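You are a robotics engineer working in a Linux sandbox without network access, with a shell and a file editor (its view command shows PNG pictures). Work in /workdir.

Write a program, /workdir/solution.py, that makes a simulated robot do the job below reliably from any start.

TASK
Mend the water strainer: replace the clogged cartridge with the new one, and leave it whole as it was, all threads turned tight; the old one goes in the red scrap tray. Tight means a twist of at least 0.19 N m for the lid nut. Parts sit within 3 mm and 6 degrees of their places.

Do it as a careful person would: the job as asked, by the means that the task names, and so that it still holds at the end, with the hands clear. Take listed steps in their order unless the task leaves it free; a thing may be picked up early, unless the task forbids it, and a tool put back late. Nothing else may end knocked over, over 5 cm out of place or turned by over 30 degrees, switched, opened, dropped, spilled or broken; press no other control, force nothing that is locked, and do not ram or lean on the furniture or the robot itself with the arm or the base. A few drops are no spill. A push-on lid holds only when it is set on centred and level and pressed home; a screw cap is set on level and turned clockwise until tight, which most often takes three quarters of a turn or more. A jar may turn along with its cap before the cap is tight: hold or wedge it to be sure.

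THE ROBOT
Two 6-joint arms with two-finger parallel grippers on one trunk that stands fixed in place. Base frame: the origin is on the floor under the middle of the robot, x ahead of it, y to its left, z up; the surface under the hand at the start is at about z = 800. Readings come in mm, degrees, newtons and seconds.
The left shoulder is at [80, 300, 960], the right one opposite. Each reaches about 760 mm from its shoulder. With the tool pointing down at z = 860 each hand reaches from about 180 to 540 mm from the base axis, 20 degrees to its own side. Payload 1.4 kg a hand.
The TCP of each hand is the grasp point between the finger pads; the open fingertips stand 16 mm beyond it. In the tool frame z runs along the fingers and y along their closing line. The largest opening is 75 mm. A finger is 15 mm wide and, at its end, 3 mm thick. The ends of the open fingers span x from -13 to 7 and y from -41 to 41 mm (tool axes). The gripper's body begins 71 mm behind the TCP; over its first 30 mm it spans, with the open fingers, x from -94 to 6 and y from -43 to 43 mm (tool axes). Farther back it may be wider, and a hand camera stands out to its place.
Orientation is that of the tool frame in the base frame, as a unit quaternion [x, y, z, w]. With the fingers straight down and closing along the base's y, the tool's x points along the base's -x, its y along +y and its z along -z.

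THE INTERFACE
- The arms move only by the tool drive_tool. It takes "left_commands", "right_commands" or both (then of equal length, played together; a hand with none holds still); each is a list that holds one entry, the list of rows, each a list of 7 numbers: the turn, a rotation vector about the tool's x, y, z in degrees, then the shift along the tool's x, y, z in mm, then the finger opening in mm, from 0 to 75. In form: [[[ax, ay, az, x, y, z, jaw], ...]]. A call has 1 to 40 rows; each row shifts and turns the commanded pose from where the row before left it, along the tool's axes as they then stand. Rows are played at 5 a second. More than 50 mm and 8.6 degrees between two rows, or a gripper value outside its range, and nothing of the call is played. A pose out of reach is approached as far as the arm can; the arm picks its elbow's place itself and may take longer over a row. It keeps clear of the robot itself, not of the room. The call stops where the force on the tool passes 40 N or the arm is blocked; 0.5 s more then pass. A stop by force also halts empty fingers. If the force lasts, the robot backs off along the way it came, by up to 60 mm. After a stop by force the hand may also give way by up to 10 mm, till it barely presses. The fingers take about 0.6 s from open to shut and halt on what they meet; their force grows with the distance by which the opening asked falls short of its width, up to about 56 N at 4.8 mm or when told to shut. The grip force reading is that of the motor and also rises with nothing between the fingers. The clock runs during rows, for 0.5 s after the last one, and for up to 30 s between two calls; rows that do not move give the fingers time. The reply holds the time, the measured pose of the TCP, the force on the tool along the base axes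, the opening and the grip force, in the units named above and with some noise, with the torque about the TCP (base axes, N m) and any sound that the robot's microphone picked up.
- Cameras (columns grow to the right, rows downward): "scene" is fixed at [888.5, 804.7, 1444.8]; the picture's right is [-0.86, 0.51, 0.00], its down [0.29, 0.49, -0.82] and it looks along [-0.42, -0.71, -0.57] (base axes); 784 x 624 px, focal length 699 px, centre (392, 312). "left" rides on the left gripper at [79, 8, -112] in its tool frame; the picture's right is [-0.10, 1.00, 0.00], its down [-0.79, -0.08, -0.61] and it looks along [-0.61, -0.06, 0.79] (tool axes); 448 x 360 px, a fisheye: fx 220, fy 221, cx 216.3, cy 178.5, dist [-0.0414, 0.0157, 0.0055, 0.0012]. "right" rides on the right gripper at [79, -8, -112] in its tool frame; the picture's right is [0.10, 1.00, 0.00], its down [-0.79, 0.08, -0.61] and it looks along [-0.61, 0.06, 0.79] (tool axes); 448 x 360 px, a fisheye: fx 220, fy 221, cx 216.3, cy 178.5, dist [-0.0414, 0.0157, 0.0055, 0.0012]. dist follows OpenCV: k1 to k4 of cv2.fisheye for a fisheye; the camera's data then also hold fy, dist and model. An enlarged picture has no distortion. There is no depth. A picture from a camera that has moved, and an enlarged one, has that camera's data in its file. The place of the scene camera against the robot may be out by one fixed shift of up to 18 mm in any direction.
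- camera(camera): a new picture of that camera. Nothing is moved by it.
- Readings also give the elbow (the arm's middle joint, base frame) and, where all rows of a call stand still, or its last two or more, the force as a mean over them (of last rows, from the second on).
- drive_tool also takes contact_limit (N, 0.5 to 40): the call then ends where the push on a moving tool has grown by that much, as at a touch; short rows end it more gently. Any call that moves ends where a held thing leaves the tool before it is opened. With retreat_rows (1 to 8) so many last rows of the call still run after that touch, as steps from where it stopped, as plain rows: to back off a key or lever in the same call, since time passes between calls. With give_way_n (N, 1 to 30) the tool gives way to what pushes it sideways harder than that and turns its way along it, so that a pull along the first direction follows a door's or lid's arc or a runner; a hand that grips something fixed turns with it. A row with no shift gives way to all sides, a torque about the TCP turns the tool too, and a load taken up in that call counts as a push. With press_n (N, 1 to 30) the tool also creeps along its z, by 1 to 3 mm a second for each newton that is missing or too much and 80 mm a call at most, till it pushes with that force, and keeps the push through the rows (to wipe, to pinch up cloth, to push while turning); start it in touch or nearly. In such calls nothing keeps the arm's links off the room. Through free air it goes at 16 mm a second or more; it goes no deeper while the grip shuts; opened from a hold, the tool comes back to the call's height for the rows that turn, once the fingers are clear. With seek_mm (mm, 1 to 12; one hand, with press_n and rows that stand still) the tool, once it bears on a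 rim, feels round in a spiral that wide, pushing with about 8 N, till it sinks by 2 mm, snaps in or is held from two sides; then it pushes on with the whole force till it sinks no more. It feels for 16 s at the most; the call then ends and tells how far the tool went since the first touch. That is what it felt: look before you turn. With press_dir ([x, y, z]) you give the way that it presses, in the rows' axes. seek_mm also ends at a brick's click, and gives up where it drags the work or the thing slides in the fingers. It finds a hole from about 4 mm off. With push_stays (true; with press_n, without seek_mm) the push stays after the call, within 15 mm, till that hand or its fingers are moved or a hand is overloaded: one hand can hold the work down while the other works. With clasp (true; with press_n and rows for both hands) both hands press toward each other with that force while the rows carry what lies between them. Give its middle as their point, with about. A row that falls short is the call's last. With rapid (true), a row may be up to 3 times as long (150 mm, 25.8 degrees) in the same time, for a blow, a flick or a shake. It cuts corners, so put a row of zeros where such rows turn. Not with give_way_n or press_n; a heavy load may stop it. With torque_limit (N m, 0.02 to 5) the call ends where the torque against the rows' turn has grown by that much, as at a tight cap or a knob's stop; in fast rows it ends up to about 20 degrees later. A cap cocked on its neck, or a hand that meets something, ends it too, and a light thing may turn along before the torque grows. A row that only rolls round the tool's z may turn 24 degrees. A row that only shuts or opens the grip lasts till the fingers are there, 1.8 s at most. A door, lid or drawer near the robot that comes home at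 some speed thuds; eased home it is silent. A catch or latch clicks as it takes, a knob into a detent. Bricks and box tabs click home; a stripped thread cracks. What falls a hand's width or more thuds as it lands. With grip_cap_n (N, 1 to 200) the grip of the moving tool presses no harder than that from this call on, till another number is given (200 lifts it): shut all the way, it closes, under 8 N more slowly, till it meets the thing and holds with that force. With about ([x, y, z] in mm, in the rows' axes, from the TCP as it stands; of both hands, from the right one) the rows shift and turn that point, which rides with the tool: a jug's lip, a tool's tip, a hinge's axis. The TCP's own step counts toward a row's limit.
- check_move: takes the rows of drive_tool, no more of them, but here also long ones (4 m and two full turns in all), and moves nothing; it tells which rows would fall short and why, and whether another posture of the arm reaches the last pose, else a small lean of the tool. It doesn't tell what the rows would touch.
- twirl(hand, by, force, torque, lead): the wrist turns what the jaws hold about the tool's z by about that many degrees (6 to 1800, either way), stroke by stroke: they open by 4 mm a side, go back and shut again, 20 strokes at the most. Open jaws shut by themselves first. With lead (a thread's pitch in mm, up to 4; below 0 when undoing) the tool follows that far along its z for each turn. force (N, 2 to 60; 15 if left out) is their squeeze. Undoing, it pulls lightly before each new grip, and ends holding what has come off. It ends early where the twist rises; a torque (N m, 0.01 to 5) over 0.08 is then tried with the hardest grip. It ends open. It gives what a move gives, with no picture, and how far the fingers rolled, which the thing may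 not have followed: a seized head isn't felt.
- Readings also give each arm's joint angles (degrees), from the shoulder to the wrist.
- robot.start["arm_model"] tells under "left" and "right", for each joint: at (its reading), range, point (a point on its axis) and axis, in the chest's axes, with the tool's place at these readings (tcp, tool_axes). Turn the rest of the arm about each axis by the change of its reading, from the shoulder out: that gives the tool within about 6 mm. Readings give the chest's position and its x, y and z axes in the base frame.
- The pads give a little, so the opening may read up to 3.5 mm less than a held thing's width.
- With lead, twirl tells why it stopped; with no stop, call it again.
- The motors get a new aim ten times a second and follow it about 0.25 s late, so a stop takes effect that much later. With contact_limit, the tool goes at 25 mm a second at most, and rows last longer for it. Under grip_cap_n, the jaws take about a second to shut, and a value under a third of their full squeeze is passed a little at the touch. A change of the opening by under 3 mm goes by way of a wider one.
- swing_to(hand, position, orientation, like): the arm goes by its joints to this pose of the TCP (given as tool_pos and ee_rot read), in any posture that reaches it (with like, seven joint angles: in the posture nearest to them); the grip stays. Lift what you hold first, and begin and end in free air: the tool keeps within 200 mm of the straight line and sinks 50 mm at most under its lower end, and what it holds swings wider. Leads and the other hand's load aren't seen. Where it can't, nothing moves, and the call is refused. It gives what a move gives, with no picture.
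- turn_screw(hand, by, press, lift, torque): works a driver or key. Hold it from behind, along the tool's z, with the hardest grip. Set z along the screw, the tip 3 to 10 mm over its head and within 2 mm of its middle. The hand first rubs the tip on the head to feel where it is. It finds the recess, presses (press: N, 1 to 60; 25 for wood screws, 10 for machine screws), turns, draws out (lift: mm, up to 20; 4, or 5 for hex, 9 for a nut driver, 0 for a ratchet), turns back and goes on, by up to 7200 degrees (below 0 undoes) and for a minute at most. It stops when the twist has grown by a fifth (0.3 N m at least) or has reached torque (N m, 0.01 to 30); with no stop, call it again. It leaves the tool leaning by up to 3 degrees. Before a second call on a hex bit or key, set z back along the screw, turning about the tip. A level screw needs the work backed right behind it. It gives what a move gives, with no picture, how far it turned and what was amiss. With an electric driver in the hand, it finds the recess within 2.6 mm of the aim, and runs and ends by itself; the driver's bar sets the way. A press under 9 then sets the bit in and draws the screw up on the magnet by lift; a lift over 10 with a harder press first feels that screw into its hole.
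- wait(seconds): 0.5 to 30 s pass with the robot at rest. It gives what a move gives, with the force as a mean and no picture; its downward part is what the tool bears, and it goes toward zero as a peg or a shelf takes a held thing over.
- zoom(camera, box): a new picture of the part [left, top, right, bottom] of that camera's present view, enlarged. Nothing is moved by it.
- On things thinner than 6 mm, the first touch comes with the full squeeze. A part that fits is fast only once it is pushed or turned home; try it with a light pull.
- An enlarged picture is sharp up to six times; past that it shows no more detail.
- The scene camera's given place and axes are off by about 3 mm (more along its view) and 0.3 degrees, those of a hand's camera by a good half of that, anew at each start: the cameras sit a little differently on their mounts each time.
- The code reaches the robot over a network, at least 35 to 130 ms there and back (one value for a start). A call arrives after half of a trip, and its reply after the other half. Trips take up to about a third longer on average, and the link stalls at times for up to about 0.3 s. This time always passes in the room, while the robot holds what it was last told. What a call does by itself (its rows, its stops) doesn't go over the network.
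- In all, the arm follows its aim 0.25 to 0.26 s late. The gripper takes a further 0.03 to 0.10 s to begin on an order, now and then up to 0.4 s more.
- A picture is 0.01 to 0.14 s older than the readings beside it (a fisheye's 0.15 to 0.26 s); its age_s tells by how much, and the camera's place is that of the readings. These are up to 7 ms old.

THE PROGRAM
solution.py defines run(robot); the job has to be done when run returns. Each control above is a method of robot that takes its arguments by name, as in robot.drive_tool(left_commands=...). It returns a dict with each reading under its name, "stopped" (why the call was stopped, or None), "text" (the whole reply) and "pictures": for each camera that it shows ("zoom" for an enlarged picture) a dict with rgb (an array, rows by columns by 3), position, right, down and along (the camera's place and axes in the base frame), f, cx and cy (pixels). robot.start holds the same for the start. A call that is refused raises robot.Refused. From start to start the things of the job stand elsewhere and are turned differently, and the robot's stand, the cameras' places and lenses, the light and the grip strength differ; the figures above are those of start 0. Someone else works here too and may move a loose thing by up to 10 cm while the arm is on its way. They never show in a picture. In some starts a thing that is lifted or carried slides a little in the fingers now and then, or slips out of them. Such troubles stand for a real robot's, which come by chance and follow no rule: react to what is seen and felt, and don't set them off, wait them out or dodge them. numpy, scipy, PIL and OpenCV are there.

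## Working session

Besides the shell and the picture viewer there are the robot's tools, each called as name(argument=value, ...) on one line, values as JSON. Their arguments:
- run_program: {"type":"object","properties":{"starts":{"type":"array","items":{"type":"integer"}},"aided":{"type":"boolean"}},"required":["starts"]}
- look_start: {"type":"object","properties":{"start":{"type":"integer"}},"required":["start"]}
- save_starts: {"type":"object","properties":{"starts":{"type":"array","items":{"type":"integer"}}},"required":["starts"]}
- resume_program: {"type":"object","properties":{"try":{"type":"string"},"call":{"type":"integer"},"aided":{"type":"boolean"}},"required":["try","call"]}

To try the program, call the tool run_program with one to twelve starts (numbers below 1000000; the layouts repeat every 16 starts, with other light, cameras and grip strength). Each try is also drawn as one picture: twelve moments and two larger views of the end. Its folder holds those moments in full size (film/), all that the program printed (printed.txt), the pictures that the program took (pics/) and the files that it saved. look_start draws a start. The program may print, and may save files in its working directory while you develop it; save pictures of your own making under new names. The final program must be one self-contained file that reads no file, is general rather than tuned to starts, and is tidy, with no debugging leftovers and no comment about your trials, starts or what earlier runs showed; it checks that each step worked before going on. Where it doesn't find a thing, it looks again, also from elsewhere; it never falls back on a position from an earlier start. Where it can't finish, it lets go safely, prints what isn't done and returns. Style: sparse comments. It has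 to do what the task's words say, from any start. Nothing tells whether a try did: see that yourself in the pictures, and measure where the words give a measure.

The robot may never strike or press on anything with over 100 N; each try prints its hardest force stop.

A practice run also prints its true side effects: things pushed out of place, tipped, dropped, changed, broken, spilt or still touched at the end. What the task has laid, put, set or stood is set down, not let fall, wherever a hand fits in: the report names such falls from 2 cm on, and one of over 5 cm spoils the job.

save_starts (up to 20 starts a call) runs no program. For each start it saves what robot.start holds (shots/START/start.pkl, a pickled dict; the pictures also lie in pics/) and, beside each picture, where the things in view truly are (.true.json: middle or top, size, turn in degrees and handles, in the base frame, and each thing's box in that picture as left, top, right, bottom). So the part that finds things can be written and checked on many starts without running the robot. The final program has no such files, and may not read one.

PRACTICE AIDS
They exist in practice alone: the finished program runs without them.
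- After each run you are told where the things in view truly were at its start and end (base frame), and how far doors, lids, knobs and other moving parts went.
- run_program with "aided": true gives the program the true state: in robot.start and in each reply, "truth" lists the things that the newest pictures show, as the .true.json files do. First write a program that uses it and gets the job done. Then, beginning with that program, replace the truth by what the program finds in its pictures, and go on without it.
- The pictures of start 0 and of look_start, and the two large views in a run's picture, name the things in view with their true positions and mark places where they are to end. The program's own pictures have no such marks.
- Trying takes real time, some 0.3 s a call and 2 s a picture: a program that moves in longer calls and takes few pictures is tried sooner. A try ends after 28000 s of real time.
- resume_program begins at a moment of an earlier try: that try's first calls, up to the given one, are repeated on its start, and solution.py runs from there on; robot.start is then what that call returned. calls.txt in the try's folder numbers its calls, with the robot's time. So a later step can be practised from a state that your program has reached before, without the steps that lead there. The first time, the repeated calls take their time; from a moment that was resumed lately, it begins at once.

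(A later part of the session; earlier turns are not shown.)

```bash
cd /workdir && for s in 3 6 9 11 12 13 14 15 16 17 21 23; do echo "#### $s"; grep -E "TROUBLE|LOST|FOUND|SOUND|STOP|SLOW|gate" runs/017_start$s/out.txt | cut -c1-200 | head -24; done
```

```text
#### 3
[6|12]    SLOW 10 6.0 [32.9 47.3 46.  76.9 91.8 -0.4]
[16|21]    SLOW 9 5.5 [  9.8 -24.1 120.6  64.6  94.7   7.1]
[74|154] STOP stopped in row 10 (right hand): the held thing left the tool; the commanded pose is now the measured one t: 154.0
[74|154] TROUBLE Trouble('a move was stopped') play:625 < drive:638 < move:650 < set_down:1241 < park:1296 < take_off_nut:1484 < <lambda>:880
[74|154] LOST a nut [ 370.9 -167.4  811.7] lid nut [362, -169, 808] y-107 t0 | lid nut [451, 6, 858] y-91 t0 | lid nut [362, -169, 808] y-107 t0
[80|164]    SLOW 9 5.3 [ 46.7  -7.9 107.5  64.9 102.8  33.1]
[84|169]    SLOW 7 5.3 [ -7.7 -18.1 113.5  76.4  90.4  -7.6]
[89|179]    SLOW 12 6.2 [37.1 58.5 35.3 76.5 89.6 -0.8]
[370|618] TROUBLE Trouble('a nut does not go in') insert:1345 < screw_on:1422 < <lambda>:886
[374|626]    SLOW 4 8.0 [39.1 53.  44.5 70.3 93.7 -1.2]
[459|735] TROUBLE Trouble('a nut does not go in') insert:1345 < screw_on:1422 < <lambda>:886
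[463|743]    SLOW 4 7.9 [38.9 51.8 45.7 69.2 93.2 -1.3]
[554|860] TROUBLE Trouble('a nut does not go in') insert:1345 < screw_on:1422 < <lambda>:886
[558|868]    SLOW 6 8.1 [46.2 32.7 78.9 54.9 93.4 -1.3]
[665|1000] TROUBLE Trouble('a nut does not go in') insert:1345 < screw_on:1422 < <lambda>:886
[669|1005]    SLOW 4 5.5 [38.6 49.7 49.2 66.5 92.7 -1.1]
[754|1112] TROUBLE Trouble('a nut does not go in') insert:1345 < screw_on:1422 < <lambda>:886
[758|1120]    SLOW 6 7.8 [45.3 31.7 80.6 53.1 92.6 -1.2]
[883|1280] TROUBLE Trouble('a nut does not go in') insert:1345 < screw_on:1422 < <lambda>:886
[887|1288]    SLOW 4 7.7 [38.6 50.6 49.  66.2 92.8 -1.2]
[992|1418] TROUBLE Trouble('a nut does not go in') insert:1345 < screw_on:1422 < <lambda>:886
#### 6
[6|14]    SLOW 10 6.1 [41.5 53.7 34.  80.9 90.4 -0.3]
[16|23]    SLOW 9 5.4 [  8.  -23.6 119.9  63.6  91.6   5.5]
[90|180]    SLOW 11 5.9 [32.6 41.4 65.1 60.6 90.6  1.2]
[277|496]    gate [-3.4 -3.  -0.3 -0.6  0.7 -0.1] 31.74464511482294
[282|505]    gate [ 3.4  2.9  0.3  0.1 -0.4  0. ] 32.15443268230196
[308|541]    gate [-2.9 -3.7 -1.1 -0.7  0.7  0. ] 31.67105459789216
#### 9
[6|13]    SLOW 10 6.0 [47.1 38.4 60.8 68.9 89.5  0.4]
[13|21]    SLOW 9 4.2 [  8.8 -24.4 121.9  61.   92.2   9.3]
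[178|359]    SLOW 9 5.4 [41.7 30.4 83.6 56.4 87.9  0.5]
[522|861] TROUBLE Trouble('a nut does not go in') insert:1345 < screw_on:1422 < <lambda>:887
[526|869]    SLOW 4 8.4 [39.9 44.2 59.2 65.6 88.4 -0.4]
#### 11
[6|12]    SLOW 10 5.8 [46.6 53.2 34.7 81.2 89.  -0.8]
[22|36]    SLOW 12 6.1 [38.1 49.4 50.6 67.2 90.1  1.7]
[458|727] TROUBLE Trouble('the fingers do not get round the part') settle_on:1161 < fetch:1202 < screw_on:1420 < <lambda>:887
[465|740]    SLOW 12 6.3 [21.8 32.7 80.7 54.2 89.4  2.5]
[497|781] TROUBLE Trouble('the fingers do not get round the part') settle_on:1161 < fetch:1202 < screw_on:1420 < <lambda>:887
[502|789]    SLOW 4 4.9 [21.7 32.3 81.1 54.2 90.   2.9]
[533|827] TROUBLE Trouble('the fingers do not get round the part') settle_on:1161 < fetch:1202 < screw_on:1420 < <lambda>:887
[540|839]    SLOW 12 5.8 [21.4 33.3 79.1 55.3 89.1  2.3]
[755|1149] TROUBLE Trouble('the strainer is not where it was') sight:1023 < insert:1314 < screw_on:1422 < <lambda>:887
[761|1161]    SLOW 11 7.2 [38.5 46.2 57.1 64.7 89.9  1.6]
[766|1165] TROUBLE Trouble('the hand does not get over the strainer') hover:1032 < insert:1309 < screw_on:1422 < <lambda>:887
[772|1177]    SLOW 11 8.2 [49.1 45.4 59.9 63.6 90.1  1.8]
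[810|1222] TROUBLE Trouble('the hand does not get over the strainer') hover:1032 < insert:1309 < screw_on:1422 < <lambda>:887
[818|1236]    SLOW 11 7.9 [38.2 43.8 62.8 60.  89.9  1.6]
[825|1242] TROUBLE Trouble('the hand does not get over the strainer') hover:1032 < insert:1309 < screw_on:1422 < <lambda>:887
#### 12
[6|12]    SLOW 9 5.6 [  8.5 -23.4 119.6  64.1  92.8   8.1]
[9|19]    SLOW 15 6.9 [40.8 51.9 36.  76.6 89.8  1.1]
[12|22]    gate [-6.6 -6.6 -8.1 -1.2  0.9  0. ] 149.85294801401008
[96|191]    SLOW 13 6.0 [27.2 59.2 33.2 76.4 89.5 -0.1]
[259|468] TROUBLE Trouble('a pose is out of reach') route:598 < move:650 < insert:1312 < fit_lid:1541
[262|474]    SLOW 4 5.4 [ 40.5  58.1  32.1  77.2 105.6  71. ]
[266|476]    gate [ 9.8  7.2  6.   0.4 -0.9 -0.2] 198.98359298542144
[268|479]    gate [-4.3 -3.1 -2.3 -0.9  0.7  0.2] 38.338271177861365
[277|492]    gate [ 3.8  2.6  3.2  0.3 -0.7 -0.3] 31.737481194362086
[302|531] TROUBLE Trouble('a pose is out of reach') route:598 < move:650 < insert:1343 < fit_lid:1541
[305|532]    gate [-21.5 -16.8 -21.3  -2.6   3.7   0. ] 100.64983512219064
[306|537]    SLOW 6 4.9 [ 40.5  58.8  33.4  78.7 105.9  71.4]
[307|537]    gate [12.2 11.5 18.6  2.  -2.6 -0.5] 312.171324241551
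[381|634] TROUBLE Trouble('a pose is out of reach') route:598 < move:650 < insert:1343 < fit_lid:1541
[385|642]    SLOW 7 5.3 [ 56.7  39.5  67.4  61.2 113.8  71.7]
[402|664]    gate [11.8 10.1 16.7  1.8 -2.4 -0. ] 333.2353003941183
[405|668]    gate [-13.1 -10.8 -15.3  -1.4   1.9   0.6] 339.22141435080846
[442|718] TROUBLE Trouble('a pose is out of reach') route:598 < move:650 < insert:1343 < fit_lid:1541
[446|724]    SLOW 3 3.6 [ 41.1  59.3  31.9  78.4 108.   71.2]
[455|733]    gate [ 4.   2.   2.7 -0.1  0.1 -0.1] 30.873601132092293
[477|763]    gate [-5.7 -1.8 -1.5 -0.8  1.5  0. ] 45.900486479273454
[481|768]    gate [ 6.8  3.8  3.9 -0.  -0.3 -0.7] 91.45633057132032
[486|777] TROUBLE Trouble('a pose is out of reach') route:598 < move:650 < insert:1343 < fit_lid:1541
[490|784]    SLOW 7 5.2 [ 53.3  42.1  61.9  63.3 106.3  62.5]
#### 13
[6|12]    SLOW 9 5.6 [  8.8 -23.1 119.7  63.9  92.8   8. ]
[9|19]    SLOW 15 6.8 [41.8 53.5 34.7 80.1 88.2  0.4]
[11|23]    SLOW 4 3.7 [43.6 53.3 33.5 77.7 88.9  2.5]
[21|32]    SLOW 9 5.1 [  8.  -26.2 124.5  58.5  91.7  11.1]
[27|37]    SLOW 13 5.3 [56.2 13.7 88.3 56.2 97.4 28.4]
[35|51]    SLOW 11 6.0 [32.7 44.7 60.2 64.2 88.4 -0.6]
[411|661]    SLOW 26 7.6 [ 21.8  47.6  60.1  72.   77.3 -90.5]
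[546|877]    SLOW 26 8.4 [ 35.6  46.5  61.9  71.3  77.6 -91. ]
[553|894]    SLOW 26 7.9 [ 35.5  46.5  61.9  71.2  77.6 -90.6]
[560|911]    SLOW 26 8.4 [ 35.4  46.4  61.9  71.5  77.  -90.8]
#### 14
[6|13]    SLOW 9 5.6 [44.7 35.7 64.  65.3 87.4  3.4]
[16|22]    SLOW 9 5.3 [  7.2 -23.8 119.6  60.6  89.6  11.6]
[170|341]    SLOW 10 5.2 [44.3 35.7 75.  57.4 90.   1.2]
[199|377]    SLOW 12 5.8 [ 53.5  -8.2 108.3  60.4 100.2  32.4]
[201|377] FOUND the new cartridge [451.3 -58.3 798.3] 0 artridge [459, -56, 825] y4 t0 | artridge [332, 209, 829] y-72 t0 | lid nut [268, -64, 808] y-122 t0 | lid nut [434, -84, 808] y-136 t0
#### 15
[6|13]    SLOW 11 6.2 [51.9 52.6 36.7 80.9 91.4 -0.8]
[22|36]    SLOW 11 5.3 [32.1 37.7 73.4 60.  89.2 -1.3]
[190|353] TROUBLE Trouble('the fingers do not get round the part') settle_on:1161 < fetch:1202 < fit_new:1529
[195|362]    SLOW 14 5.8 [ 54.6  -6.8 106.5  65.6 101.8  36.4]
[198|369]    SLOW 14 6.9 [29.7 52.4 48.9 56.5 90.5  2.7]
[376|632] STOP stopped in row 2 (left hand): the held thing left the tool; the commanded pose is now the measured one t: 632.1
[376|632] TROUBLE Trouble('a move was stopped') play:625 < drive:638 < move:650 < travel:936 < hover:1028 < insert:1309 < screw_on:1422 < <lambda>:887
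[376|632] LOST a nut [329.7 233.6 881.3] lid nut [296, 176, 808] y-42 t0 | lid nut [371, 151, 858] y-98 t0 | lid nut [296, 176, 808] y-42 t0
[381|638]    SLOW 4 4.6 [ 13.4   4.6 118.3  49.6  90.7   2.6]
[385|638] FOUND a nut [305.7 178.  803.5] 0 lid nut [296, 176, 808] y-42 t0 | lid nut [371, 151, 858] y-98 t0 | lid nut [296, 176, 808] y-42 t0
[386|642]    SLOW 6 3.6 [ 26.3   3.  119.2  49.9  90.6   2.7]
#### 16
[6|11]    SLOW 8 5.3 [32.6 21.2 87.7 60.7 91.9  0.1]
[166|329]    SLOW 12 7.8 [52.4 49.7 51.3 56.4 91.2  1.6]
[196|368] FOUND the new cartridge [ 521.2 -142.3  799.4] -0 artridge [521, -142, 825] y150 t0 | artridge [418, 106, 829] y-38 t0 | lid nut [281, 14, 808] y-78 t0 | lid nut [274, -47, 808] y-66 t0
[344|551] TROUBLE Trouble('a nut does not go in') insert:1345 < screw_on:1422 < <lambda>:886
[347|556]    SLOW 4 4.9 [40.7 29.4 83.2 58.9 92.5 -0.5]
[420|647] TROUBLE Trouble('a nut does not go in') insert:1345 < screw_on:1422 < <lambda>:886
[423|652]    SLOW 4 5.0 [40.2 29.7 82.7 59.5 92.  -0.9]
[528|778] TROUBLE Trouble('a nut does not go in') insert:1345 < screw_on:1422 < <lambda>:886
[531|783]    SLOW 7 5.7 [ 41.2   9.9 110.2  51.2  91.2  -0.8]
[624|897] TROUBLE Trouble('a nut does not go in') insert:1345 < screw_on:1422 < <lambda>:886
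[627|900]    SLOW 4 3.4 [40.1 27.  87.5 55.  91.1 -0.9]
[737|1026] TROUBLE Trouble('a nut does not go in') insert:1345 < screw_on:1422 < <lambda>:886
[740|1030]    SLOW 7 4.7 [ 41.6   6.7 113.9  48.4  91.   -0.4]
[845|1161] TROUBLE Trouble('a nut does not go in') insert:1345 < screw_on:1422 < <lambda>:886
[848|1166]    SLOW 4 4.9 [40.  26.9 87.3 54.3 91.2 -0.9]
[933|1269] TROUBLE Trouble('a nut does not go in') insert:1345 < screw_on:1422 < <lambda>:886
#### 17
[6|12]    SLOW 10 5.7 [35.8 39.7 58.2 68.7 93.5  2. ]
[16|20]    SLOW 9 4.8 [  9.7 -23.9 119.9  60.6  95.3   9.4]
[169|323]    SLOW 12 5.4 [46.5 50.  51.4 57.2 90.4  0.2]
#### 21
[6|13]    SLOW 11 6.7 [46.6 55.  30.7 82.5 88.9 -0.1]
[9|18]    SLOW 11 4.8 [ 45.1  -7.9 107.9  62.1 100.3  33.5]
[22|39]    SLOW 11 5.9 [36.3 41.9 64.4 61.2 92.5  0.7]
[216|415] STOP stopped in row 9 (left hand): the held thing left the tool; the commanded pose is now the measured one t: 415.2
[216|415] TROUBLE Trouble('a move was stopped') play:625 < drive:638 < move:650 < rise:925 < fetch:1205 < fit_new:1529
[216|415] LOST the new cartridge [315.9  27.1 863.1] artridge [320, 22, 825] y154 t0 | artridge [404, 275, 829] y-76 t0 | lid nut [361, 97, 808] y-133 t0 | lid nut [351, -35, 808] y-136 t0
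[221|422]    SLOW 4 4.3 [48.4 23.5 94.3 49.8 92.5  3.6]
[404|710]    SLOW 5 3.2 [37.  43.3 64.5 59.9 92.5  3. ]
[446|782]    SLOW 26 7.6 [ 38.8  43.9  67.4  68.3  82.6 -89.5]
#### 23
[6|13]    SLOW 11 5.9 [40.1 55.  32.2 81.6 89.3  1.2]
[16|22]    SLOW 9 5.2 [  8.7 -24.7 122.5  59.7  92.6  11.2]
[88|173]    SLOW 11 5.5 [29.8 39.3 71.2 64.5 88.3 -3.6]
[189|361] FOUND the tray [434.6 205.  799.3] -3 ray lamp [564, -500, 885] y-90 t0 | rap tray [409, 205, 815] y-92 t0 | y bottle [410, 120, 571] y-70 t0 | lid nut [312, 109, 808] y-91 t0 | lid nut [380
[211|395]    gate [-18.2   5.1 -11.    1.2 -12.2   0.2] 471.18380809172277
[213|397]    gate [-6.6 -6.2 -4.1 -0.8  9.8  1.9] 173.41978567226883
[233|419] FOUND the lid [294.3 -13.1 801.7] -70 iner lid [319, -12, 812] y-71 t0 | lid nut [380, -127, 808] y-90 t0 | lid nut [312, 109, 808] y-91 t0 | lid nut [380, -127, 808] y-90 t0
[234|424]    SLOW 5 4.9 [48.2 24.4 92.  51.4 93.4 31. ]
[285|489] TROUBLE Trouble('the strainer is not where it was') sight:1023 < hover:1029 < insert:1309 < screw_on:1422 < <lambda>:886
[289|498]    SLOW 10 9.5 [ 53.8  -7.4 108.2  67.1 101.1  32.1]
[293|506]    SLOW 7 7.5 [58.7 11.9 91.1 64.5 99.3 26.8]
[296|512]    SLOW 11 5.9 [31.8 41.6 64.3 69.2 89.9 -0.3]
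[387|677] TROUBLE Trouble('the strainer is not where it was') sight:1023 < hover:1029 < insert:1309 < screw_on:1422 < <lambda>:887
[390|684]    SLOW 12 7.2 [ 44.1  -7.7 106.7  61.4 100.5  35.6]
[393|689]    SLOW 10 5.2 [33.1 42.1 64.5 60.6 88.5  1.4]
```

```bash
cd /workdir && awk -F'[][|]' '$2>=262 && $2<=330' runs/017_start3/out.txt | cut -c1-190 | head -110
```

```text
[262|479]    sight 0.76 [ 0.1  0.4  0.   1.2 -0.3  0.5] [ 0.3 -1.1 -0.3] [453.6 -48.3 -91.6]
[262|479] lowered 1.4 [-0.1 -0.1 43.4] [ 4.1  3.3 -2.9]
[266|483]    sight 0.90 [-1.  -0.1 -1.3  0.6 -0.3  0.3] [ 0.3 -1.1 -0.3] [453.6 -48.4 -91.6]
[266|483]    seated the lid 0.67 [-0.7 -0.1 -2.  -0.1 -0.2 -0.1] 0
[266|483] iner lid [449, -51, 854] y-91 t0 | ner body [450, -50, 830] y-91 t0
[266|483] ===== screw on the second nut
[266|483] choose right 15 15.0 4
[268|487]    examine a nut 0.69 [2.8 2.8 1.1 0.5 0.  0. ] [338.6  79.6 801.1]
[270|490]    examine a nut 0.73 [ 0.8  0.5  1.   0.3 -0.1  0. ] [339.4  80.1 801. ]
[272|492]    MOVING [0.1 0.4 1.2] [  -1.1    0.5   -0.5   78.9   -7.8 -112.8]
[272|492]    examine a nut 0.66 [-0.3 -0.8 -0.3  0.3 -0.  -0. ] [339.1  79.3 799.7]
[272|492]    settle [-0.  -2.  -4.6]
[274|495]    examine a nut 0.64 [ 0.7  1.1  1.2  0.3 -0.2 -0. ] [339.8  80.4 801.2]
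[274|495]    settle [1.7 0.4 2.2]
[275|496] grasp a nut 23.7 [ 0.9  1.8 -0.2]
[278|501]    sight 0.92 [ 0.1  2.1 -0.1  0.6 -0.5  0.5] [ 0.3 -1.1 -0.4] [453.5 -48.5 -91.6]
[279|501]    held a nut 0.89 [-0.1  1.  -0.5  1.1 -0.3  0. ] tilt 0.7 23.7 1
[281|504]    sight 0.93 [ 0.8 -1.6  0.4  0.5 -0.4  0.1] [ 0.4 -1.1 -0.5] [453.3 -48.7 -91.6]
[281|504]    servo 8.1 [0.8 0.9]
[282|507]    nudge [-2.5 -3.5  0. ] [-1.2 -1.3  1.7 -4.1 -3.7  0.2] [4.3 6.5 6.8] [-6.2 -8.6 -6.8]
[283|507]    sight 0.93 [ 0.6 -0.5 -0.1  0.5 -0.4  0.2] [ 0.4 -1.1 -0.4] [453.3 -48.8 -91.6]
[283|507]    servo 7.7 [ 0.3 -0.6]
[287|514]    sight 0.93 [ 0.1 -0.1 -0.4  0.5 -0.3  0.2] [ 0.4 -1.1 -0.4] [453.2 -48.9 -91.6]
[287|514] dipped -1.3 [-0.4  0.5 59.7] [-3.3 -2.8  3.6] lid nut [362, -169, 808] y-107 t0 | lid nut [448, 6, 869] y-129 t1 | lid nut [362, -169, 808] y-107 t0
[289|516]    sight 0.93 [ 0.8  0.9  0.   0.7 -0.5  0.3] [ 0.4 -1.1 -0.4] [453.1 -49.  -91.6]
[290|516]    held a nut 0.90 [ 0.3  0.6 -0.6  0.5  0.1 -0. ] tilt 0.6 23.7 1
[292|519]    sight 0.93 [-0.9 -0.6 -0.7  0.5 -0.2  0.2] [ 0.4 -1.1 -0.3] [453.1 -49.1 -91.6]
[292|519]    servo 7.9 [0.7 2.9]
[293|521]    nudge [-5.1 -8.5  0. ] [ 0.2  1.   0.7 -3.5 -9.   1.1] [5.6 6.5 6.8] [-7.5 -8.4 -6.8]
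[294|521]    sight 0.93 [ 1.4 -0.1  1.3  0.6 -0.6  0.3] [ 0.4 -1.1 -0.3] [453.1 -49.2 -91.6]
[294|521]    servo 6.6 [1.8 0. ]
[295|524]    nudge [-3.1  6.1  0. ] [-0.3 -1.6  2.8 -3.3  4.3 -0.8] [5.6 7.3 6.8] [-7.4 -8.4 -6.8]
[296|524]    sight 0.93 [-0.6  0.9 -0.1  0.7 -0.1  0.2] [ 0.4 -1.1 -0.2] [453.  -49.3 -91.6]
[296|524]    servo 6.2 [0.5 0.7]
[297|526]    nudge [-1.8 -3.6  0. ] [ 0.2  0.5 -0.7 -7.2 -3.5  0. ] [5.6 7.3 6.8] [-5.3 -8.4 -6.8]
[298|526]    sight 0.93 [ 0.5 -0.9  0.2  0.3 -0.3  0.1] [ 0.4 -1.1 -0.2] [453.  -49.3 -91.6]
[298|526]    servo 6.4 [-1.5 -2.3]
[299|528]    nudge [7.5 5.4 0. ] [-0.2  1.  -1.5  4.5  4.8  0.8] [6.8 7.5 6.8] [-5.3 -8.4 -6.8]
[300|528]    sight 0.93 [ 0.3  1.2 -0.1  0.7 -0.2  0.3] [ 0.4 -1.1 -0.2] [452.9 -49.4 -91.6]
[300|528]    servo 6.2 [-1.3 -0.4]
[301|530]    nudge [ 2.8 -4.3  0. ] [-0.3 -1.4  1.6  1.2 -3.1 -1. ] [7.4 7.5 6.8] [-5.3 -8.9 -6.8]
[302|530]    sight 0.93 [ 0.5 -0.  -0.3  0.6 -0.3  0.1] [ 0.4 -1.1 -0.2] [452.9 -49.4 -91.6]
[302|530]    servo 6.3 [-0.3 -0.1]
[306|537]    sight 0.93 [ 0.1 -0.5 -0.4  0.5 -0.2  0.2] [ 0.4 -1.1 -0.2] [452.9 -49.5 -91.6]
[306|537] dipped -1.9 [-0.1  0.2 59.1] [-1.  -1.   4.1] lid nut [362, -169, 808] y-107 t0 | lid nut [448, 5, 869] y-129 t2 | lid nut [362, -169, 808] y-107 t0
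[308|540]    sight 0.93 [-0.   0.8  0.6  0.7 -0.3  0.2] [ 0.4 -1.1 -0.2] [452.8 -49.6 -91.6]
[309|540]    held a nut 0.91 [ 0.4  0.3  0.1  0.4 -0.2 -0. ] tilt 0.8 23.7 1
[311|543]    sight 0.93 [-0.4 -0.1  0.3  0.4 -0.2  0.2] [ 0.4 -1.1 -0.2] [452.8 -49.6 -91.6]
[311|543]    servo 5.9 [2.4 3.1]
[312|545]    nudge [-8.2 -4.5  0. ] [-0.6  1.3 -2.1 -6.8 -4.8 -0.4] [6.1 7.5 6.8] [-7.3 -8.7 -6.8]
[313|545]    sight 0.93 [-0.1 -0.7  0.3  0.3 -0.2  0.1] [ 0.4 -1.1 -0.1] [452.8 -49.7 -91.5]
[313|545]    servo 6.3 [ 0.2 -0.6]
[317|552]    sight 0.93 [ 0.9  0.6 -0.5  0.4 -0.2  0.3] [ 0.4 -1.1 -0.1] [452.8 -49.7 -91.5]
[317|552] dipped -2.0 [ 0.8  0.8 59. ] [-5.2 -4.4  3.1] lid nut [362, -169, 808] y-107 t0 | lid nut [449, 5, 869] y-129 t2 | lid nut [362, -169, 808] y-107 t0
[319|554]    sight 0.93 [-0.1  1.5  0.2  0.6 -0.2  0.2] [ 0.4 -1.1 -0.1] [452.8 -49.7 -91.5]
[320|554]    held a nut 0.89 [ 0.2  0.5 -0.1  0.1 -0.  -0. ] tilt 1.0 23.6 1
[322|557]    sight 0.93 [-0.5 -0.7  0.2  0.5 -0.1  0.2] [ 0.4 -1.1 -0.1] [452.7 -49.8 -91.5]
[322|557]    servo 4.7 [-0.3  1.8]
[323|559]    nudge [-1.8 -7.7  0. ] [ -0.5   0.9   4.7 -10.   -9.6  -0.6] [7.  7.5 6.8] [-3.2 -8.  -6.8]
[324|559]    sight 0.93 [ 0.1 -0.6  0.6  0.4 -0.1  0.2] [ 0.4 -1.1 -0. ] [452.7 -49.8 -91.5]
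[324|559]    servo 2.4 [-1.1 -2.4]
[325|561]    nudge [6.9 6.6 0. ] [-0.2  1.3 -2.5  7.3  3.9 -0.5] [6.9 8.6 6.8] [-3.2 -8.  -6.8]
[326|561]    sight 0.93 [ 0.4  1.5 -0.   0.7 -0.2  0.2] [ 0.4 -1.1 -0. ] [452.7 -49.8 -91.5]
[326|561]    servo 1.7 [0.3 0.1]
[330|567]    sight 0.93 [ 0.1  0.1 -1.   0.5 -0.   0.3] [ 0.4 -1.1  0. ] [452.7 -49.9 -91.5]
[330|567] dipped -1.9 [-1.6 -0.6 59.1] [-4.1 -3.4  2.4] lid nut [362, -169, 808] y-107 t0 | lid nut [446, 3, 869] y-129 t2 | lid nut [362, -169, 808] y-107 t0
```

```bash
cd /workdir && cat sheet.py && ls runs/017_start3/dbg | grep -E "_(279|281|283|287|290|302|306)_" && python3 sheet.py 017_start3 '*_279_held.jpg *_283_s.jpg *_287_s.jpg *_306_s.jpg' 600 2
```

```text
import sys,glob,cv2
from tools import *
# sheet.py run pattern size cols [slice]
d=sys.argv[1]
if d=='last': d=sorted(glob.glob('/workdir/runs/*'))[-1]
elif not d.startswith('/'): d=rundir(d)
f=sorted(sum([glob.glob(d+'/'+(p if '/' in p else 'dbg/'+p+'.jpg')) for p in sys.argv[2].split(',')],[]))
if len(sys.argv)>5: f=eval('f['+sys.argv[5]+']')
s=int(sys.argv[3]);ims=[cv2.imread(x)[...,::-1] for x in f]
save('/workdir/v/a.png',tile([cv2.resize(i,(s,s*i.shape[0]//i.shape[1]),interpolation=cv2.INTER_AREA) for i in ims],int(sys.argv[4])));print(len(f))
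111_279_held.jpg
111_279_held.pkl
112_281_s.jpg
112_281_s.pkl
113_283_s.jpg
113_283_s.pkl
114_287_s.jpg
114_287_s.pkl
116_290_held.jpg
116_290_held.pkl
122_302_s.jpg
122_302_s.pkl
123_306_s.jpg
123_306_s.pklTraceback (most recent call last):
  File "/workdir/sheet.py", line 10, in <module>
    save('/workdir/v/a.png',tile([cv2.resize(i,(s,s*i.shape[0]//i.shape[1]),interpolation=cv2.INTER_AREA) for i in ims],int(sys.argv[4])));print(len(f))
                            ~~~~^^^^^^^^^^^^^^^^^^^^^^^^^^^^^^^^^^^^^^^^^^^^^^^^^^^^^^^^^^^^^^^^^^^^^^^^^^^^^^^^^^^^^^^^^^^^^^^^^^^^^^^^^
  File "/workdir/tools.py", line 11, in tile
    h=max(i.shape[0] for i in ims);w=max(i.shape[1] for i in ims)
ValueError: max() iterable argument is empty
```

View /workdir/v/a.png

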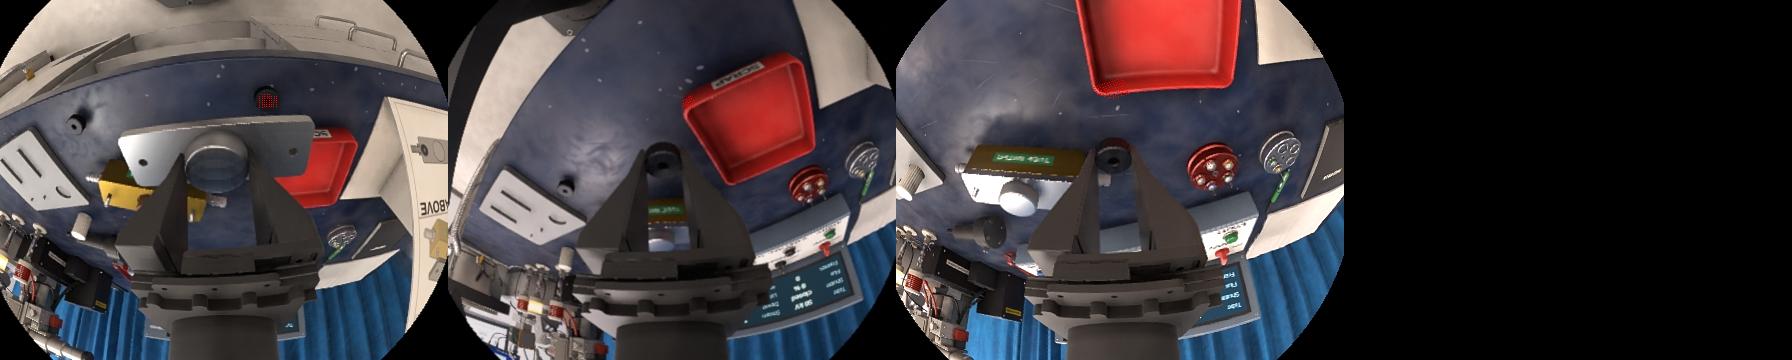

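```bash
cd /workdir && cat src/b_vision.py
```

```text
# ---------------------------------------------------------------- pictures

LIGHT, BRASS, RED, BLUE, BROWN = range(5)
CELL = 2.5
GRID = np.dstack(np.meshgrid(np.arange(150, 660, CELL), np.arange(-640, 520, CELL), indexing='ij'))


class View:
    """One picture with its camera; `fix` takes the read frame to the estimated true one."""

    def __init__(self, data, fix=np.eye(4)):
        self.rgb = data['rgb']
        self.eye = carry(fix, data['position'])
        self.axes = np.array([data['right'], data['down'], data['along']]) @ fix[:3, :3].T
        self.f = np.array([data['f'], data.get('fy', data['f'])])
        self.centre = np.array([data['cx'], data['cy']])
        self.dist = data.get('dist')
        self.mask = np.zeros(self.rgb.shape[:2], np.uint8)
        r, g, b = np.moveaxis(cv2.GaussianBlur(self.rgb.astype(np.float32), (0, 0), .7), -1, 0)
        total = r + g + b + 45
        hue = (g - b) / np.maximum(r - b, 1)
        brown = np.clip(1.6 - np.abs(hue - .39) / .13, 0, 1) * np.clip(((r - b) / total - .04) / .06, 0, 1)
        self.layers = [np.log(total), 3 * (r + .5 * g - 1.5 * b) / total,
                       1.5 * (2 * r - g - b) / total, 3 * (b - r) / total, .6 * brown]

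    def project(self, points):
        c = (np.asarray(points, float) - self.eye) @ self.axes.T
        if self.dist is None:
            return self.centre + self.f * c[..., :2] / np.maximum(c[..., 2:], 1)
        r = np.linalg.norm(c[..., :2], axis=-1, keepdims=True) + 1e-9
        t = np.arctan2(r, c[..., 2:])
        t = t * (1 + sum(k * t ** (2 * i + 2) for i, k in enumerate(self.dist)))
        return self.centre + self.f * c[..., :2] * t / r

    def scale(self, points):
        """Pixels to a millimetre at these points."""
        d = np.asarray(points) - self.eye
        return self.f[0] / np.maximum(d @ self.axes[2] if self.dist is None else np.linalg.norm(d, axis=-1), 30)

    def shows(self, u):
        h, w = self.mask.shape
        x, y = np.clip(u[..., 0], 0, w - 1).astype(int), np.clip(u[..., 1], 0, h - 1).astype(int)
        inside = self.dist is None or np.linalg.norm(u - self.centre, axis=-1) < .93 * self.f[0]
        return (x > 2) & (y > 2) & (x < w - 3) & (y < h - 3) & inside & (self.mask[y, x] == 0)

    def cover(self, points):
        u = np.clip(self.project(points), -5e3, 5e3)
        cv2.fillConvexPoly(self.mask, cv2.convexHull(np.int32(u)), 1)

    def cover_fingers(self, T, jaw):
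        sections = [(17, (-7, 5), (-1.5, 4)), (-20, (-25, 8), (-1.5, 14)), (-60, (-70, 9), (-1.5, 34))]
        for s in (-1, 1):
            self.cover(carry(T, [[x, s * (jaw / 2 + y), z] for z, xs, ys in sections for x in xs for y in ys]))
        self.cover(carry(T, [[x, y, z] for x in (-90, -40, 8) for y in (-72, -36, 0, 36, 72) for z in (-62, -150)]))

    def plan(self, height):
        """The colour layers laid out over the bench at this height, and which cells are in sight."""
        u = self.project(np.dstack([GRID, np.full(GRID.shape[:2], TABLE + height)]))
        return [sample(layer, u) for layer in self.layers], self.shows(u)

    def colour(self, points):
        u = self.project(points)
        u = u[self.shows(u)]
        return np.array([np.median(sample(layer, u)) if len(u) else np.nan for layer in self.layers])


def sample(layer, u):
    return map_coordinates(layer, [u[..., 1] - .5, u[..., 0] - .5], order=1, mode='nearest')


# ---------------------------------------------------------------- shapes and their edges
# A solid is an upright prism: middle x, y, half sizes, corner radius, foot and top.

def disc(x, r, z0, z1):
    return (x, 0, r, r, r, z0, z1)


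def outline(solid, z, step):
    x, y, hx, hy, r = solid[:5]
    points, normals = [], []
    for k, (sx, sy) in enumerate([(1, 1), (-1, 1), (-1, -1), (1, -1)]):
        corner = np.array([x + sx * (hx - r), y + sy * (hy - r)])
        n = max(2, int(r * np.pi / 2 / step))
        a = (k + (np.arange(n) + .5) / n) * np.pi / 2
        normals.append(np.c_[np.cos(a), np.sin(a)])
        points.append(corner + r * normals[-1])
        out = np.array([np.cos((k + 1) * np.pi / 2), np.sin((k + 1) * np.pi / 2)])
        length = 2 * ((hy if k % 2 else hx) - r)
        n = int(length / step)
        normals.append(np.tile(out, (n, 1)))
        points.append(corner + r * out + np.outer((np.arange(n) + .5) / max(n, 1) * length, [-out[1], out[0]]))
    points, normals = np.vstack(points), np.vstack(normals)
    return np.c_[points, np.full(len(points), z)], np.c_[normals, np.zeros(len(points))]


def hidden(points, eye, solids):
    d = eye - points
    d /= np.linalg.norm(d, axis=1)[:, None]
    Q = points[:, None] + d[:, None] * np.r_[1:12:1.0, 12:110:2.5][None, :, None]
    out = np.zeros(len(points), bool)
    for x, y, hx, hy, r, z0, z1 in solids:
        ax = np.maximum(np.abs(Q[..., 0] - x) - hx + r, 0)
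        ay = np.maximum(np.abs(Q[..., 1] - y) - hy + r, 0)
        out |= ((np.hypot(ax, ay) < r - .05) & (Q[..., 2] > z0 + .05) & (Q[..., 2] < z1 - .05)).any(1)
    return out


class Edges:
    """Edge samples seen from `eye`: place, way out, way along, colour layer, and whether the inside is higher."""

    def __init__(self, eye, solids):
        self.eye, self.solids, self.rows = eye, list(solids), []

    def add(self, points, out, along, layer, sign):
        n = len(points)
        self.rows.append(np.c_[points, np.broadcast_to(out, (n, 3)), np.broadcast_to(along, (n, 3)),
                               np.full(n, layer), np.full(n, sign)])

    def rim(self, solid, z, layer, sign, side='all', out=None, step=2.0):
        P, N = outline(solid, z, step)
        facing = ((self.eye - P) * N).sum(1) / np.linalg.norm(self.eye - P, axis=1)
        k = {'all': facing > -2, 'near': facing > .06, 'far': facing < -.02}[side]
        self.add(P[k], N[k] if out is None else out, np.cross(UP, N[k]), layer, sign)

    def flanks(self, solid, layer, sign, step=2.0):
        P, N = outline(solid, solid[5], .3 if solid[2] < 30 else 1)
        facing = ((self.eye - P) * N).sum(1)
        z = np.arange(solid[5] + step / 2, solid[6], step)
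        for i in np.nonzero(facing * np.roll(facing, -1) < 0)[0]:
            self.add(np.c_[np.tile(P[i, :2], (len(z), 1)), z], N[i], UP, layer, sign)

    def silhouette(self, solid, layer, sign, step=2.0):
        self.rim(solid, solid[6], layer, sign, 'far', step=step)
        self.rim(solid, solid[5], layer, sign, 'near', -UP, step)
        self.flanks(solid, layer, sign, step)

    def visible(self):
        E = np.vstack(self.rows)
        return E[~hidden(E[:, :3] + .15 * E[:, 3:6], self.eye, self.solids)]


STUD_X, STUD_TOP, WELL_FLOOR, BODY_TOP, LID_TOP = 56.0, 61.0, 8.0, 42.0, 50.0
BODY = (0, 0, 70, 25.9, 6, .6, BODY_TOP)
BARBS = [(s * 85, 0, 16, 10, 1, 11, 31) for s in (-1, 1)]


def lid_solids(z):
    return [(0, 0, 70, 26.1, 6, z, z + 7.8), disc(0, 22, z + 7.8, z + 24)]


def knurl(x, z):
    return disc(x, 12.2, z + 5.1, z + 15.05)


def strainer_shape(lid, tight, loose):
    """The body, with the lid if it is on and tight nuts at these x; loose nuts only hide what is behind them."""
    def edges(eye):
        e = Edges(eye, [BODY] + BARBS + [disc(x, 13.5, 54, 72) for x in loose])
        e.rim(BODY, BODY[5], BRASS, 1, 'near', -UP)
        e.flanks(BODY, BRASS, 1)
        if lid:
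            e.solids += lid_solids(BODY_TOP)
            e.rim(BODY, BODY_TOP - .1, BRASS, 1, 'near', UP)
            e.rim(e.solids[-2], e.solids[-2][6], LIGHT, 1)
        else:
            e.solids += [disc(0, 16.5, BODY_TOP, 59)]
            e.rim(BODY, BODY_TOP - .2, BRASS, 1, 'far')
            e.rim(BODY, BODY_TOP - .3, LIGHT, 1, 'near')
            for s in (-1, 1):
                e.flanks(disc(s * STUD_X, 2.95, 50, 59), BRASS, -1, 1)
        for x in tight:
            e.solids.append(knurl(x, LID_TOP))
            e.silhouette(e.solids[-1], LIGHT, -1, 1.5)
        return e.visible()
    return edges


def lid_shape(eye):
    e = Edges(eye, lid_solids(0))
    e.rim(e.solids[0], 7.8, LIGHT, 1)
    for s in (-1, 1):
        e.rim(disc(s * STUD_X, 3.7, 0, 8), 7.9, LIGHT, -1, step=.7)
    e.flanks(e.solids[1], LIGHT, 0)
    return e.visible()


def nut_shape(eye):
    e = Edges(eye, [knurl(0, 0)])
    e.silhouette(e.solids[0], LIGHT, -1, 1)
    e.rim(e.solids[0], 15.05, LIGHT, 1, 'near', step=1)
    e.rim(disc(0, 11.2, 0, 16), 16, LIGHT, -1, 'near', step=1)
    e.rim(disc(0, 3.2, 0, 16), 15.06, LIGHT, -1, step=.6)
    return e.visible()


def new_shape(eye):
    ring, pleats, cap = disc(0, 15.9, .6, 3), disc(0, 15.45, 3, 47), disc(0, 15.9, 47, 49.7)
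    e = Edges(eye, [pleats, cap])
    e.rim(cap, cap[6], LIGHT, 1, 'far', step=.8)
    e.flanks(pleats, LIGHT, 0, 1.5)
    e.rim(disc(0, 15.3, 3, 47), 3.7, BLUE, -1, 'near', -UP, 1.5)
    e.rim(ring, ring[5], BLUE, 1, 'near', -UP, 1.5)
    return e.visible()


def old_shape(eye):
    e = Edges(eye, [disc(0, 15.6, .5, 49.7)])
    e.silhouette(e.solids[0], BROWN, 1, 1.2)
    return e.visible()


def tray_shape(eye):
    e = Edges(eye, [(0, 0, 60, 60, 9, .5, 29.5)])
    e.silhouette(e.solids[0], RED, 1)
    return e.visible()


def corners(T, size, margin=0):
    hx, hy = size[0] + margin, size[1] + margin
    return carry(T, [[x, y, z] for x in (-hx, hx) for y in (-hy, hy) for z in (0, size[2])])


# ---------------------------------------------------------------- fitting a shape to a picture

def in_picture(view, E, T):
    P = carry(T, E[:, :3])
    u = view.project(P)
    along = view.project(P + .1 * E[:, 6:9] @ T[:3, :3].T) - u
    n = np.c_[along[:, 1], -along[:, 0]] / (np.linalg.norm(along, axis=1)[:, None] + 1e-9)
    out = view.project(P + .1 * E[:, 3:6] @ T[:3, :3].T) - u
    return P, u, n * np.sign((out * n).sum(1))[:, None]


def signed(values, sign):
    """Edge response with the expected polarity; sign 0 takes either."""
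    return np.where(sign == 0, np.abs(values), values * sign)


def candidates(view, shape, T, reach, turns=(0,), lifts=(0,), step=2.5, keep=3):
    """The best poses on a grid round T, by the agreement of edge directions."""
    blur = max(1.0, .6 * step * view.scale(T[:3, 3]))
    fields = []
    for layer in view.layers:
        gy, gx = np.gradient(layer)
        fields.append(cv2.GaussianBlur(np.dstack([gx, gy]) / (np.hypot(gx, gy) + .05)[..., None], (0, 0), blur) * blur)
    fields = np.array(fields)
    h, w = view.mask.shape
    g = step * np.arange(-int(reach / step), int(reach / step) + 1)
    shifts = np.array([[x, y, 0] for x in g for y in g])
    found = []
    for turn in turns:
        turned = pose(T[:3, 3], yawed(turn) @ T[:3, :3])
        E = shape(carry(inv(turned), view.eye))
        E = E[::1 + len(E) // 200]
        for dz in lifts:
            P, _, n = in_picture(view, E, raised(turned, dz))
            U = view.project(P[None] + shifts[:, None])
            G = fields[E[:, 9].astype(int), np.clip(U[..., 1], 0, h - 1).astype(int), np.clip(U[..., 0], 0, w - 1).astype(int)]
            score = (np.clip(signed(-(G * n).sum(-1), E[:, 10]), -.3, .8) * view.shows(U)).mean(1)
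            found += [(score[i], shifted(turned, shifts[i] + UP * dz)) for i in np.argsort(-score)[:keep]]
    return [T for _, T in sorted(found, key=lambda f: -f[0])[:keep]]


class Fit:
    def __init__(self, T, score, spread):
        self.T, self.score, self.spread = T, score, spread


def refine(view, shape, T, prior, sigma, widths=(3, 2, 1.5, 1, .7, .5, .4, .4)):
    """Pulls the shape's edges onto the picture's; sigma says how far it may stray from the prior."""
    stiffness = 1 / np.array(sigma, float) ** 2
    for k, width in enumerate(widths):
        if k % 3 == 0:
            E = shape(carry(inv(T), view.eye))
        P, u, n = in_picture(view, E, T)
        px = view.scale(P)
        w = np.maximum(width * px, 1.2)
        offsets = np.linspace(-2, 2, 33) * w[:, None]
        U = u[:, None] + offsets[..., None] * n[:, None]
        g = np.zeros(offsets.shape)
        for layer in set(E[:, 9].astype(int)):
            m = E[:, 9] == layer
            half = .75 * n[m, None]
            g[m] = sample(view.layers[layer], U[m] - half) - sample(view.layers[layer], U[m] + half)
        g = np.maximum(signed(g, E[:, 10:11]), 0)
        best = np.arange(len(g)), (g ** 2 * np.exp(-.5 * (offsets / w[:, None]) ** 2)).argmax(1)
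        peak = g ** 3 * (np.abs(offsets - offsets[best][:, None]) <= np.maximum(1.5, w / 4)[:, None]) + 1e-12
        d = (peak * offsets).sum(1) / peak.sum(1)
        shown = view.shows(u)
        trust = shown * g[best] ** 2 / (g[best] ** 2 + .06 ** 2)
        moves = [np.broadcast_to(a, P.shape) for a in np.eye(3)] + [np.radians(np.cross(a, P - T[:3, 3])) for a in np.eye(3)]
        J = np.array([((view.project(P + .1 * m) - u) * n).sum(1) * 10 for m in moves]).T
        pull, x = gap(T, prior), np.zeros(6)
        for _ in range(4):
            weight = trust / (1 + ((d - J @ x) / (.6 * w)) ** 2) / (3 * w) ** 2
            spread = inv(J.T @ (J * weight[:, None]) + np.diag(stiffness))
            x = spread @ (J.T @ (weight * d) + stiffness * pull)
        T = pose(T[:3, 3] + x[:3], rot(x[3:]) @ T[:3, :3])
    hits = trust * np.exp(-.5 * ((d - J @ x) / np.maximum(.5 * px, 1)) ** 2)
    fit = Fit(T, hits.sum() / max(shown.sum(), .4 * len(shown), 1), spread)
    fit.__dict__.update(u=u, hits=hits, res=(d - J @ x) / px, E=E, J=J, px=px, n=n, P=P, weight=weight)  # DEV
    return fit


def locate(view, shape, T, sigma, reach, turns=(0,), lifts=(0,), step=2.5):
    starts = candidates(view, shape, T, reach, turns, lifts, step) + [T]
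    return max((refine(view, shape, S, T, sigma) for S in starts), key=lambda fit: fit.score)


# ---------------------------------------------------------------- searching the bench

def patches(mask, least):
    """Middles of the mask's connected patches of at least so many square millimetres, largest first."""
    mask = cv2.morphologyEx(mask.astype(np.uint8), cv2.MORPH_CLOSE, np.ones((5, 5)))
    n, labels = cv2.connectedComponents(mask)
    cells = sorted((GRID[labels == k] for k in range(1, n)), key=len, reverse=True)
    return [c.mean(0) for c in cells if len(c) * CELL ** 2 >= least]


def brass_patches(view):
    layers, shown = view.plan(22)
    return patches(shown & (layers[BRASS] > .45) & (layers[RED] < .75 * layers[BRASS]), 500)


def red_patches(view):
    layers, shown = view.plan(20)
    return patches(shown & (layers[RED] > .75) & (layers[RED] > .8 * layers[BRASS]), 3000)


def round_tops(view, height, radius, layer, sign, keep=6):
    """Places where a level disc of this radius stands out at this height, best first."""
    layers, shown = view.plan(height)
    slopes = np.gradient(cv2.GaussianBlur(layers[layer], (0, 0), .7))
    n = int(radius / CELL) + 3
    d = np.mgrid[-n:n + 1, -n:n + 1] * CELL
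    r = np.hypot(*d) + 1e-6
    ring = np.exp(-.5 * ((r - radius) / 2.0) ** 2)
    score = sum(cv2.filter2D(g * shown / (np.hypot(*slopes) + .06), -1, -sign * ring * way / r / ring.sum())
                for g, way in zip(slopes, d))
    peaks = (score == cv2.dilate(score, np.ones((11, 11)))) & (score > .15)
    return list(GRID[peaks][np.argsort(-score[peaks])][:keep])


def bare_bench(view):
    """Cells that show the bench's own dark blue."""
    layers, shown = view.plan(0)
    light, blue = (cv2.medianBlur(layers[k], 5) for k in (LIGHT, BLUE))
    bench = shown & (blue > .15) & (np.abs(GRID[..., 0] - 400) < 150)
    if bench.sum() < 500:
        return np.zeros_like(shown)
    return shown & (blue > .5 * np.median(blue[bench])) & (light < np.median(light[bench]) + .6)


def in_the_way(view, cells):
    """Those of the cells that show a thing, which has sharp edges, rather than the bench or its sheen."""
    layers, shown = view.plan(0)
    square = np.ones((5, 5))
    light, blue = (cv2.morphologyEx(cv2.medianBlur(layers[k], 3), cv2.MORPH_GRADIENT, square[:3, :3]) for k in (LIGHT, BLUE))
    edged = cv2.dilate(np.uint8(cells & shown & ((light > .45) | (blue > .25))), square)
    return cv2.morphologyEx(edged & (cells & shown & ~bare_bench(view)), cv2.MORPH_OPEN, square[:4, :4]) > 0


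def distance_from(T, size, points=GRID):
    """How far points on the bench lie from a thing's footprint."""
    return np.linalg.norm(np.maximum(np.abs((points - T[:2, 3]) @ yawed(yaw_of(T))[:2, :2]) - size[:2], 0), axis=-1)


def nut_guesses(view, last):
    return [upright(p) for p in round_tops(view, 15, 12, LIGHT, -1)]


def new_guesses(view, last):
    return [upright(p) for p in round_tops(view, 51, 16, LIGHT, 1)]


def old_guesses(view, last):
    return [upright(p) for p in round_tops(view, 50, 16, BROWN, 1)]


def tray_guesses(view, last):
    return [upright(p) for p in red_patches(view)]


def lid_guesses(view, last):
    return candidates(view, lid_shape, upright(last[:3, 3], yaw_of(last)), 125, range(-90, 90, 12), step=5)
```

```bash
cd /workdir && python3 sheet.py 017_start3 '*_279_held,*_283_s,*_287_s,*_306_s' 700 2
```

```text
4
```

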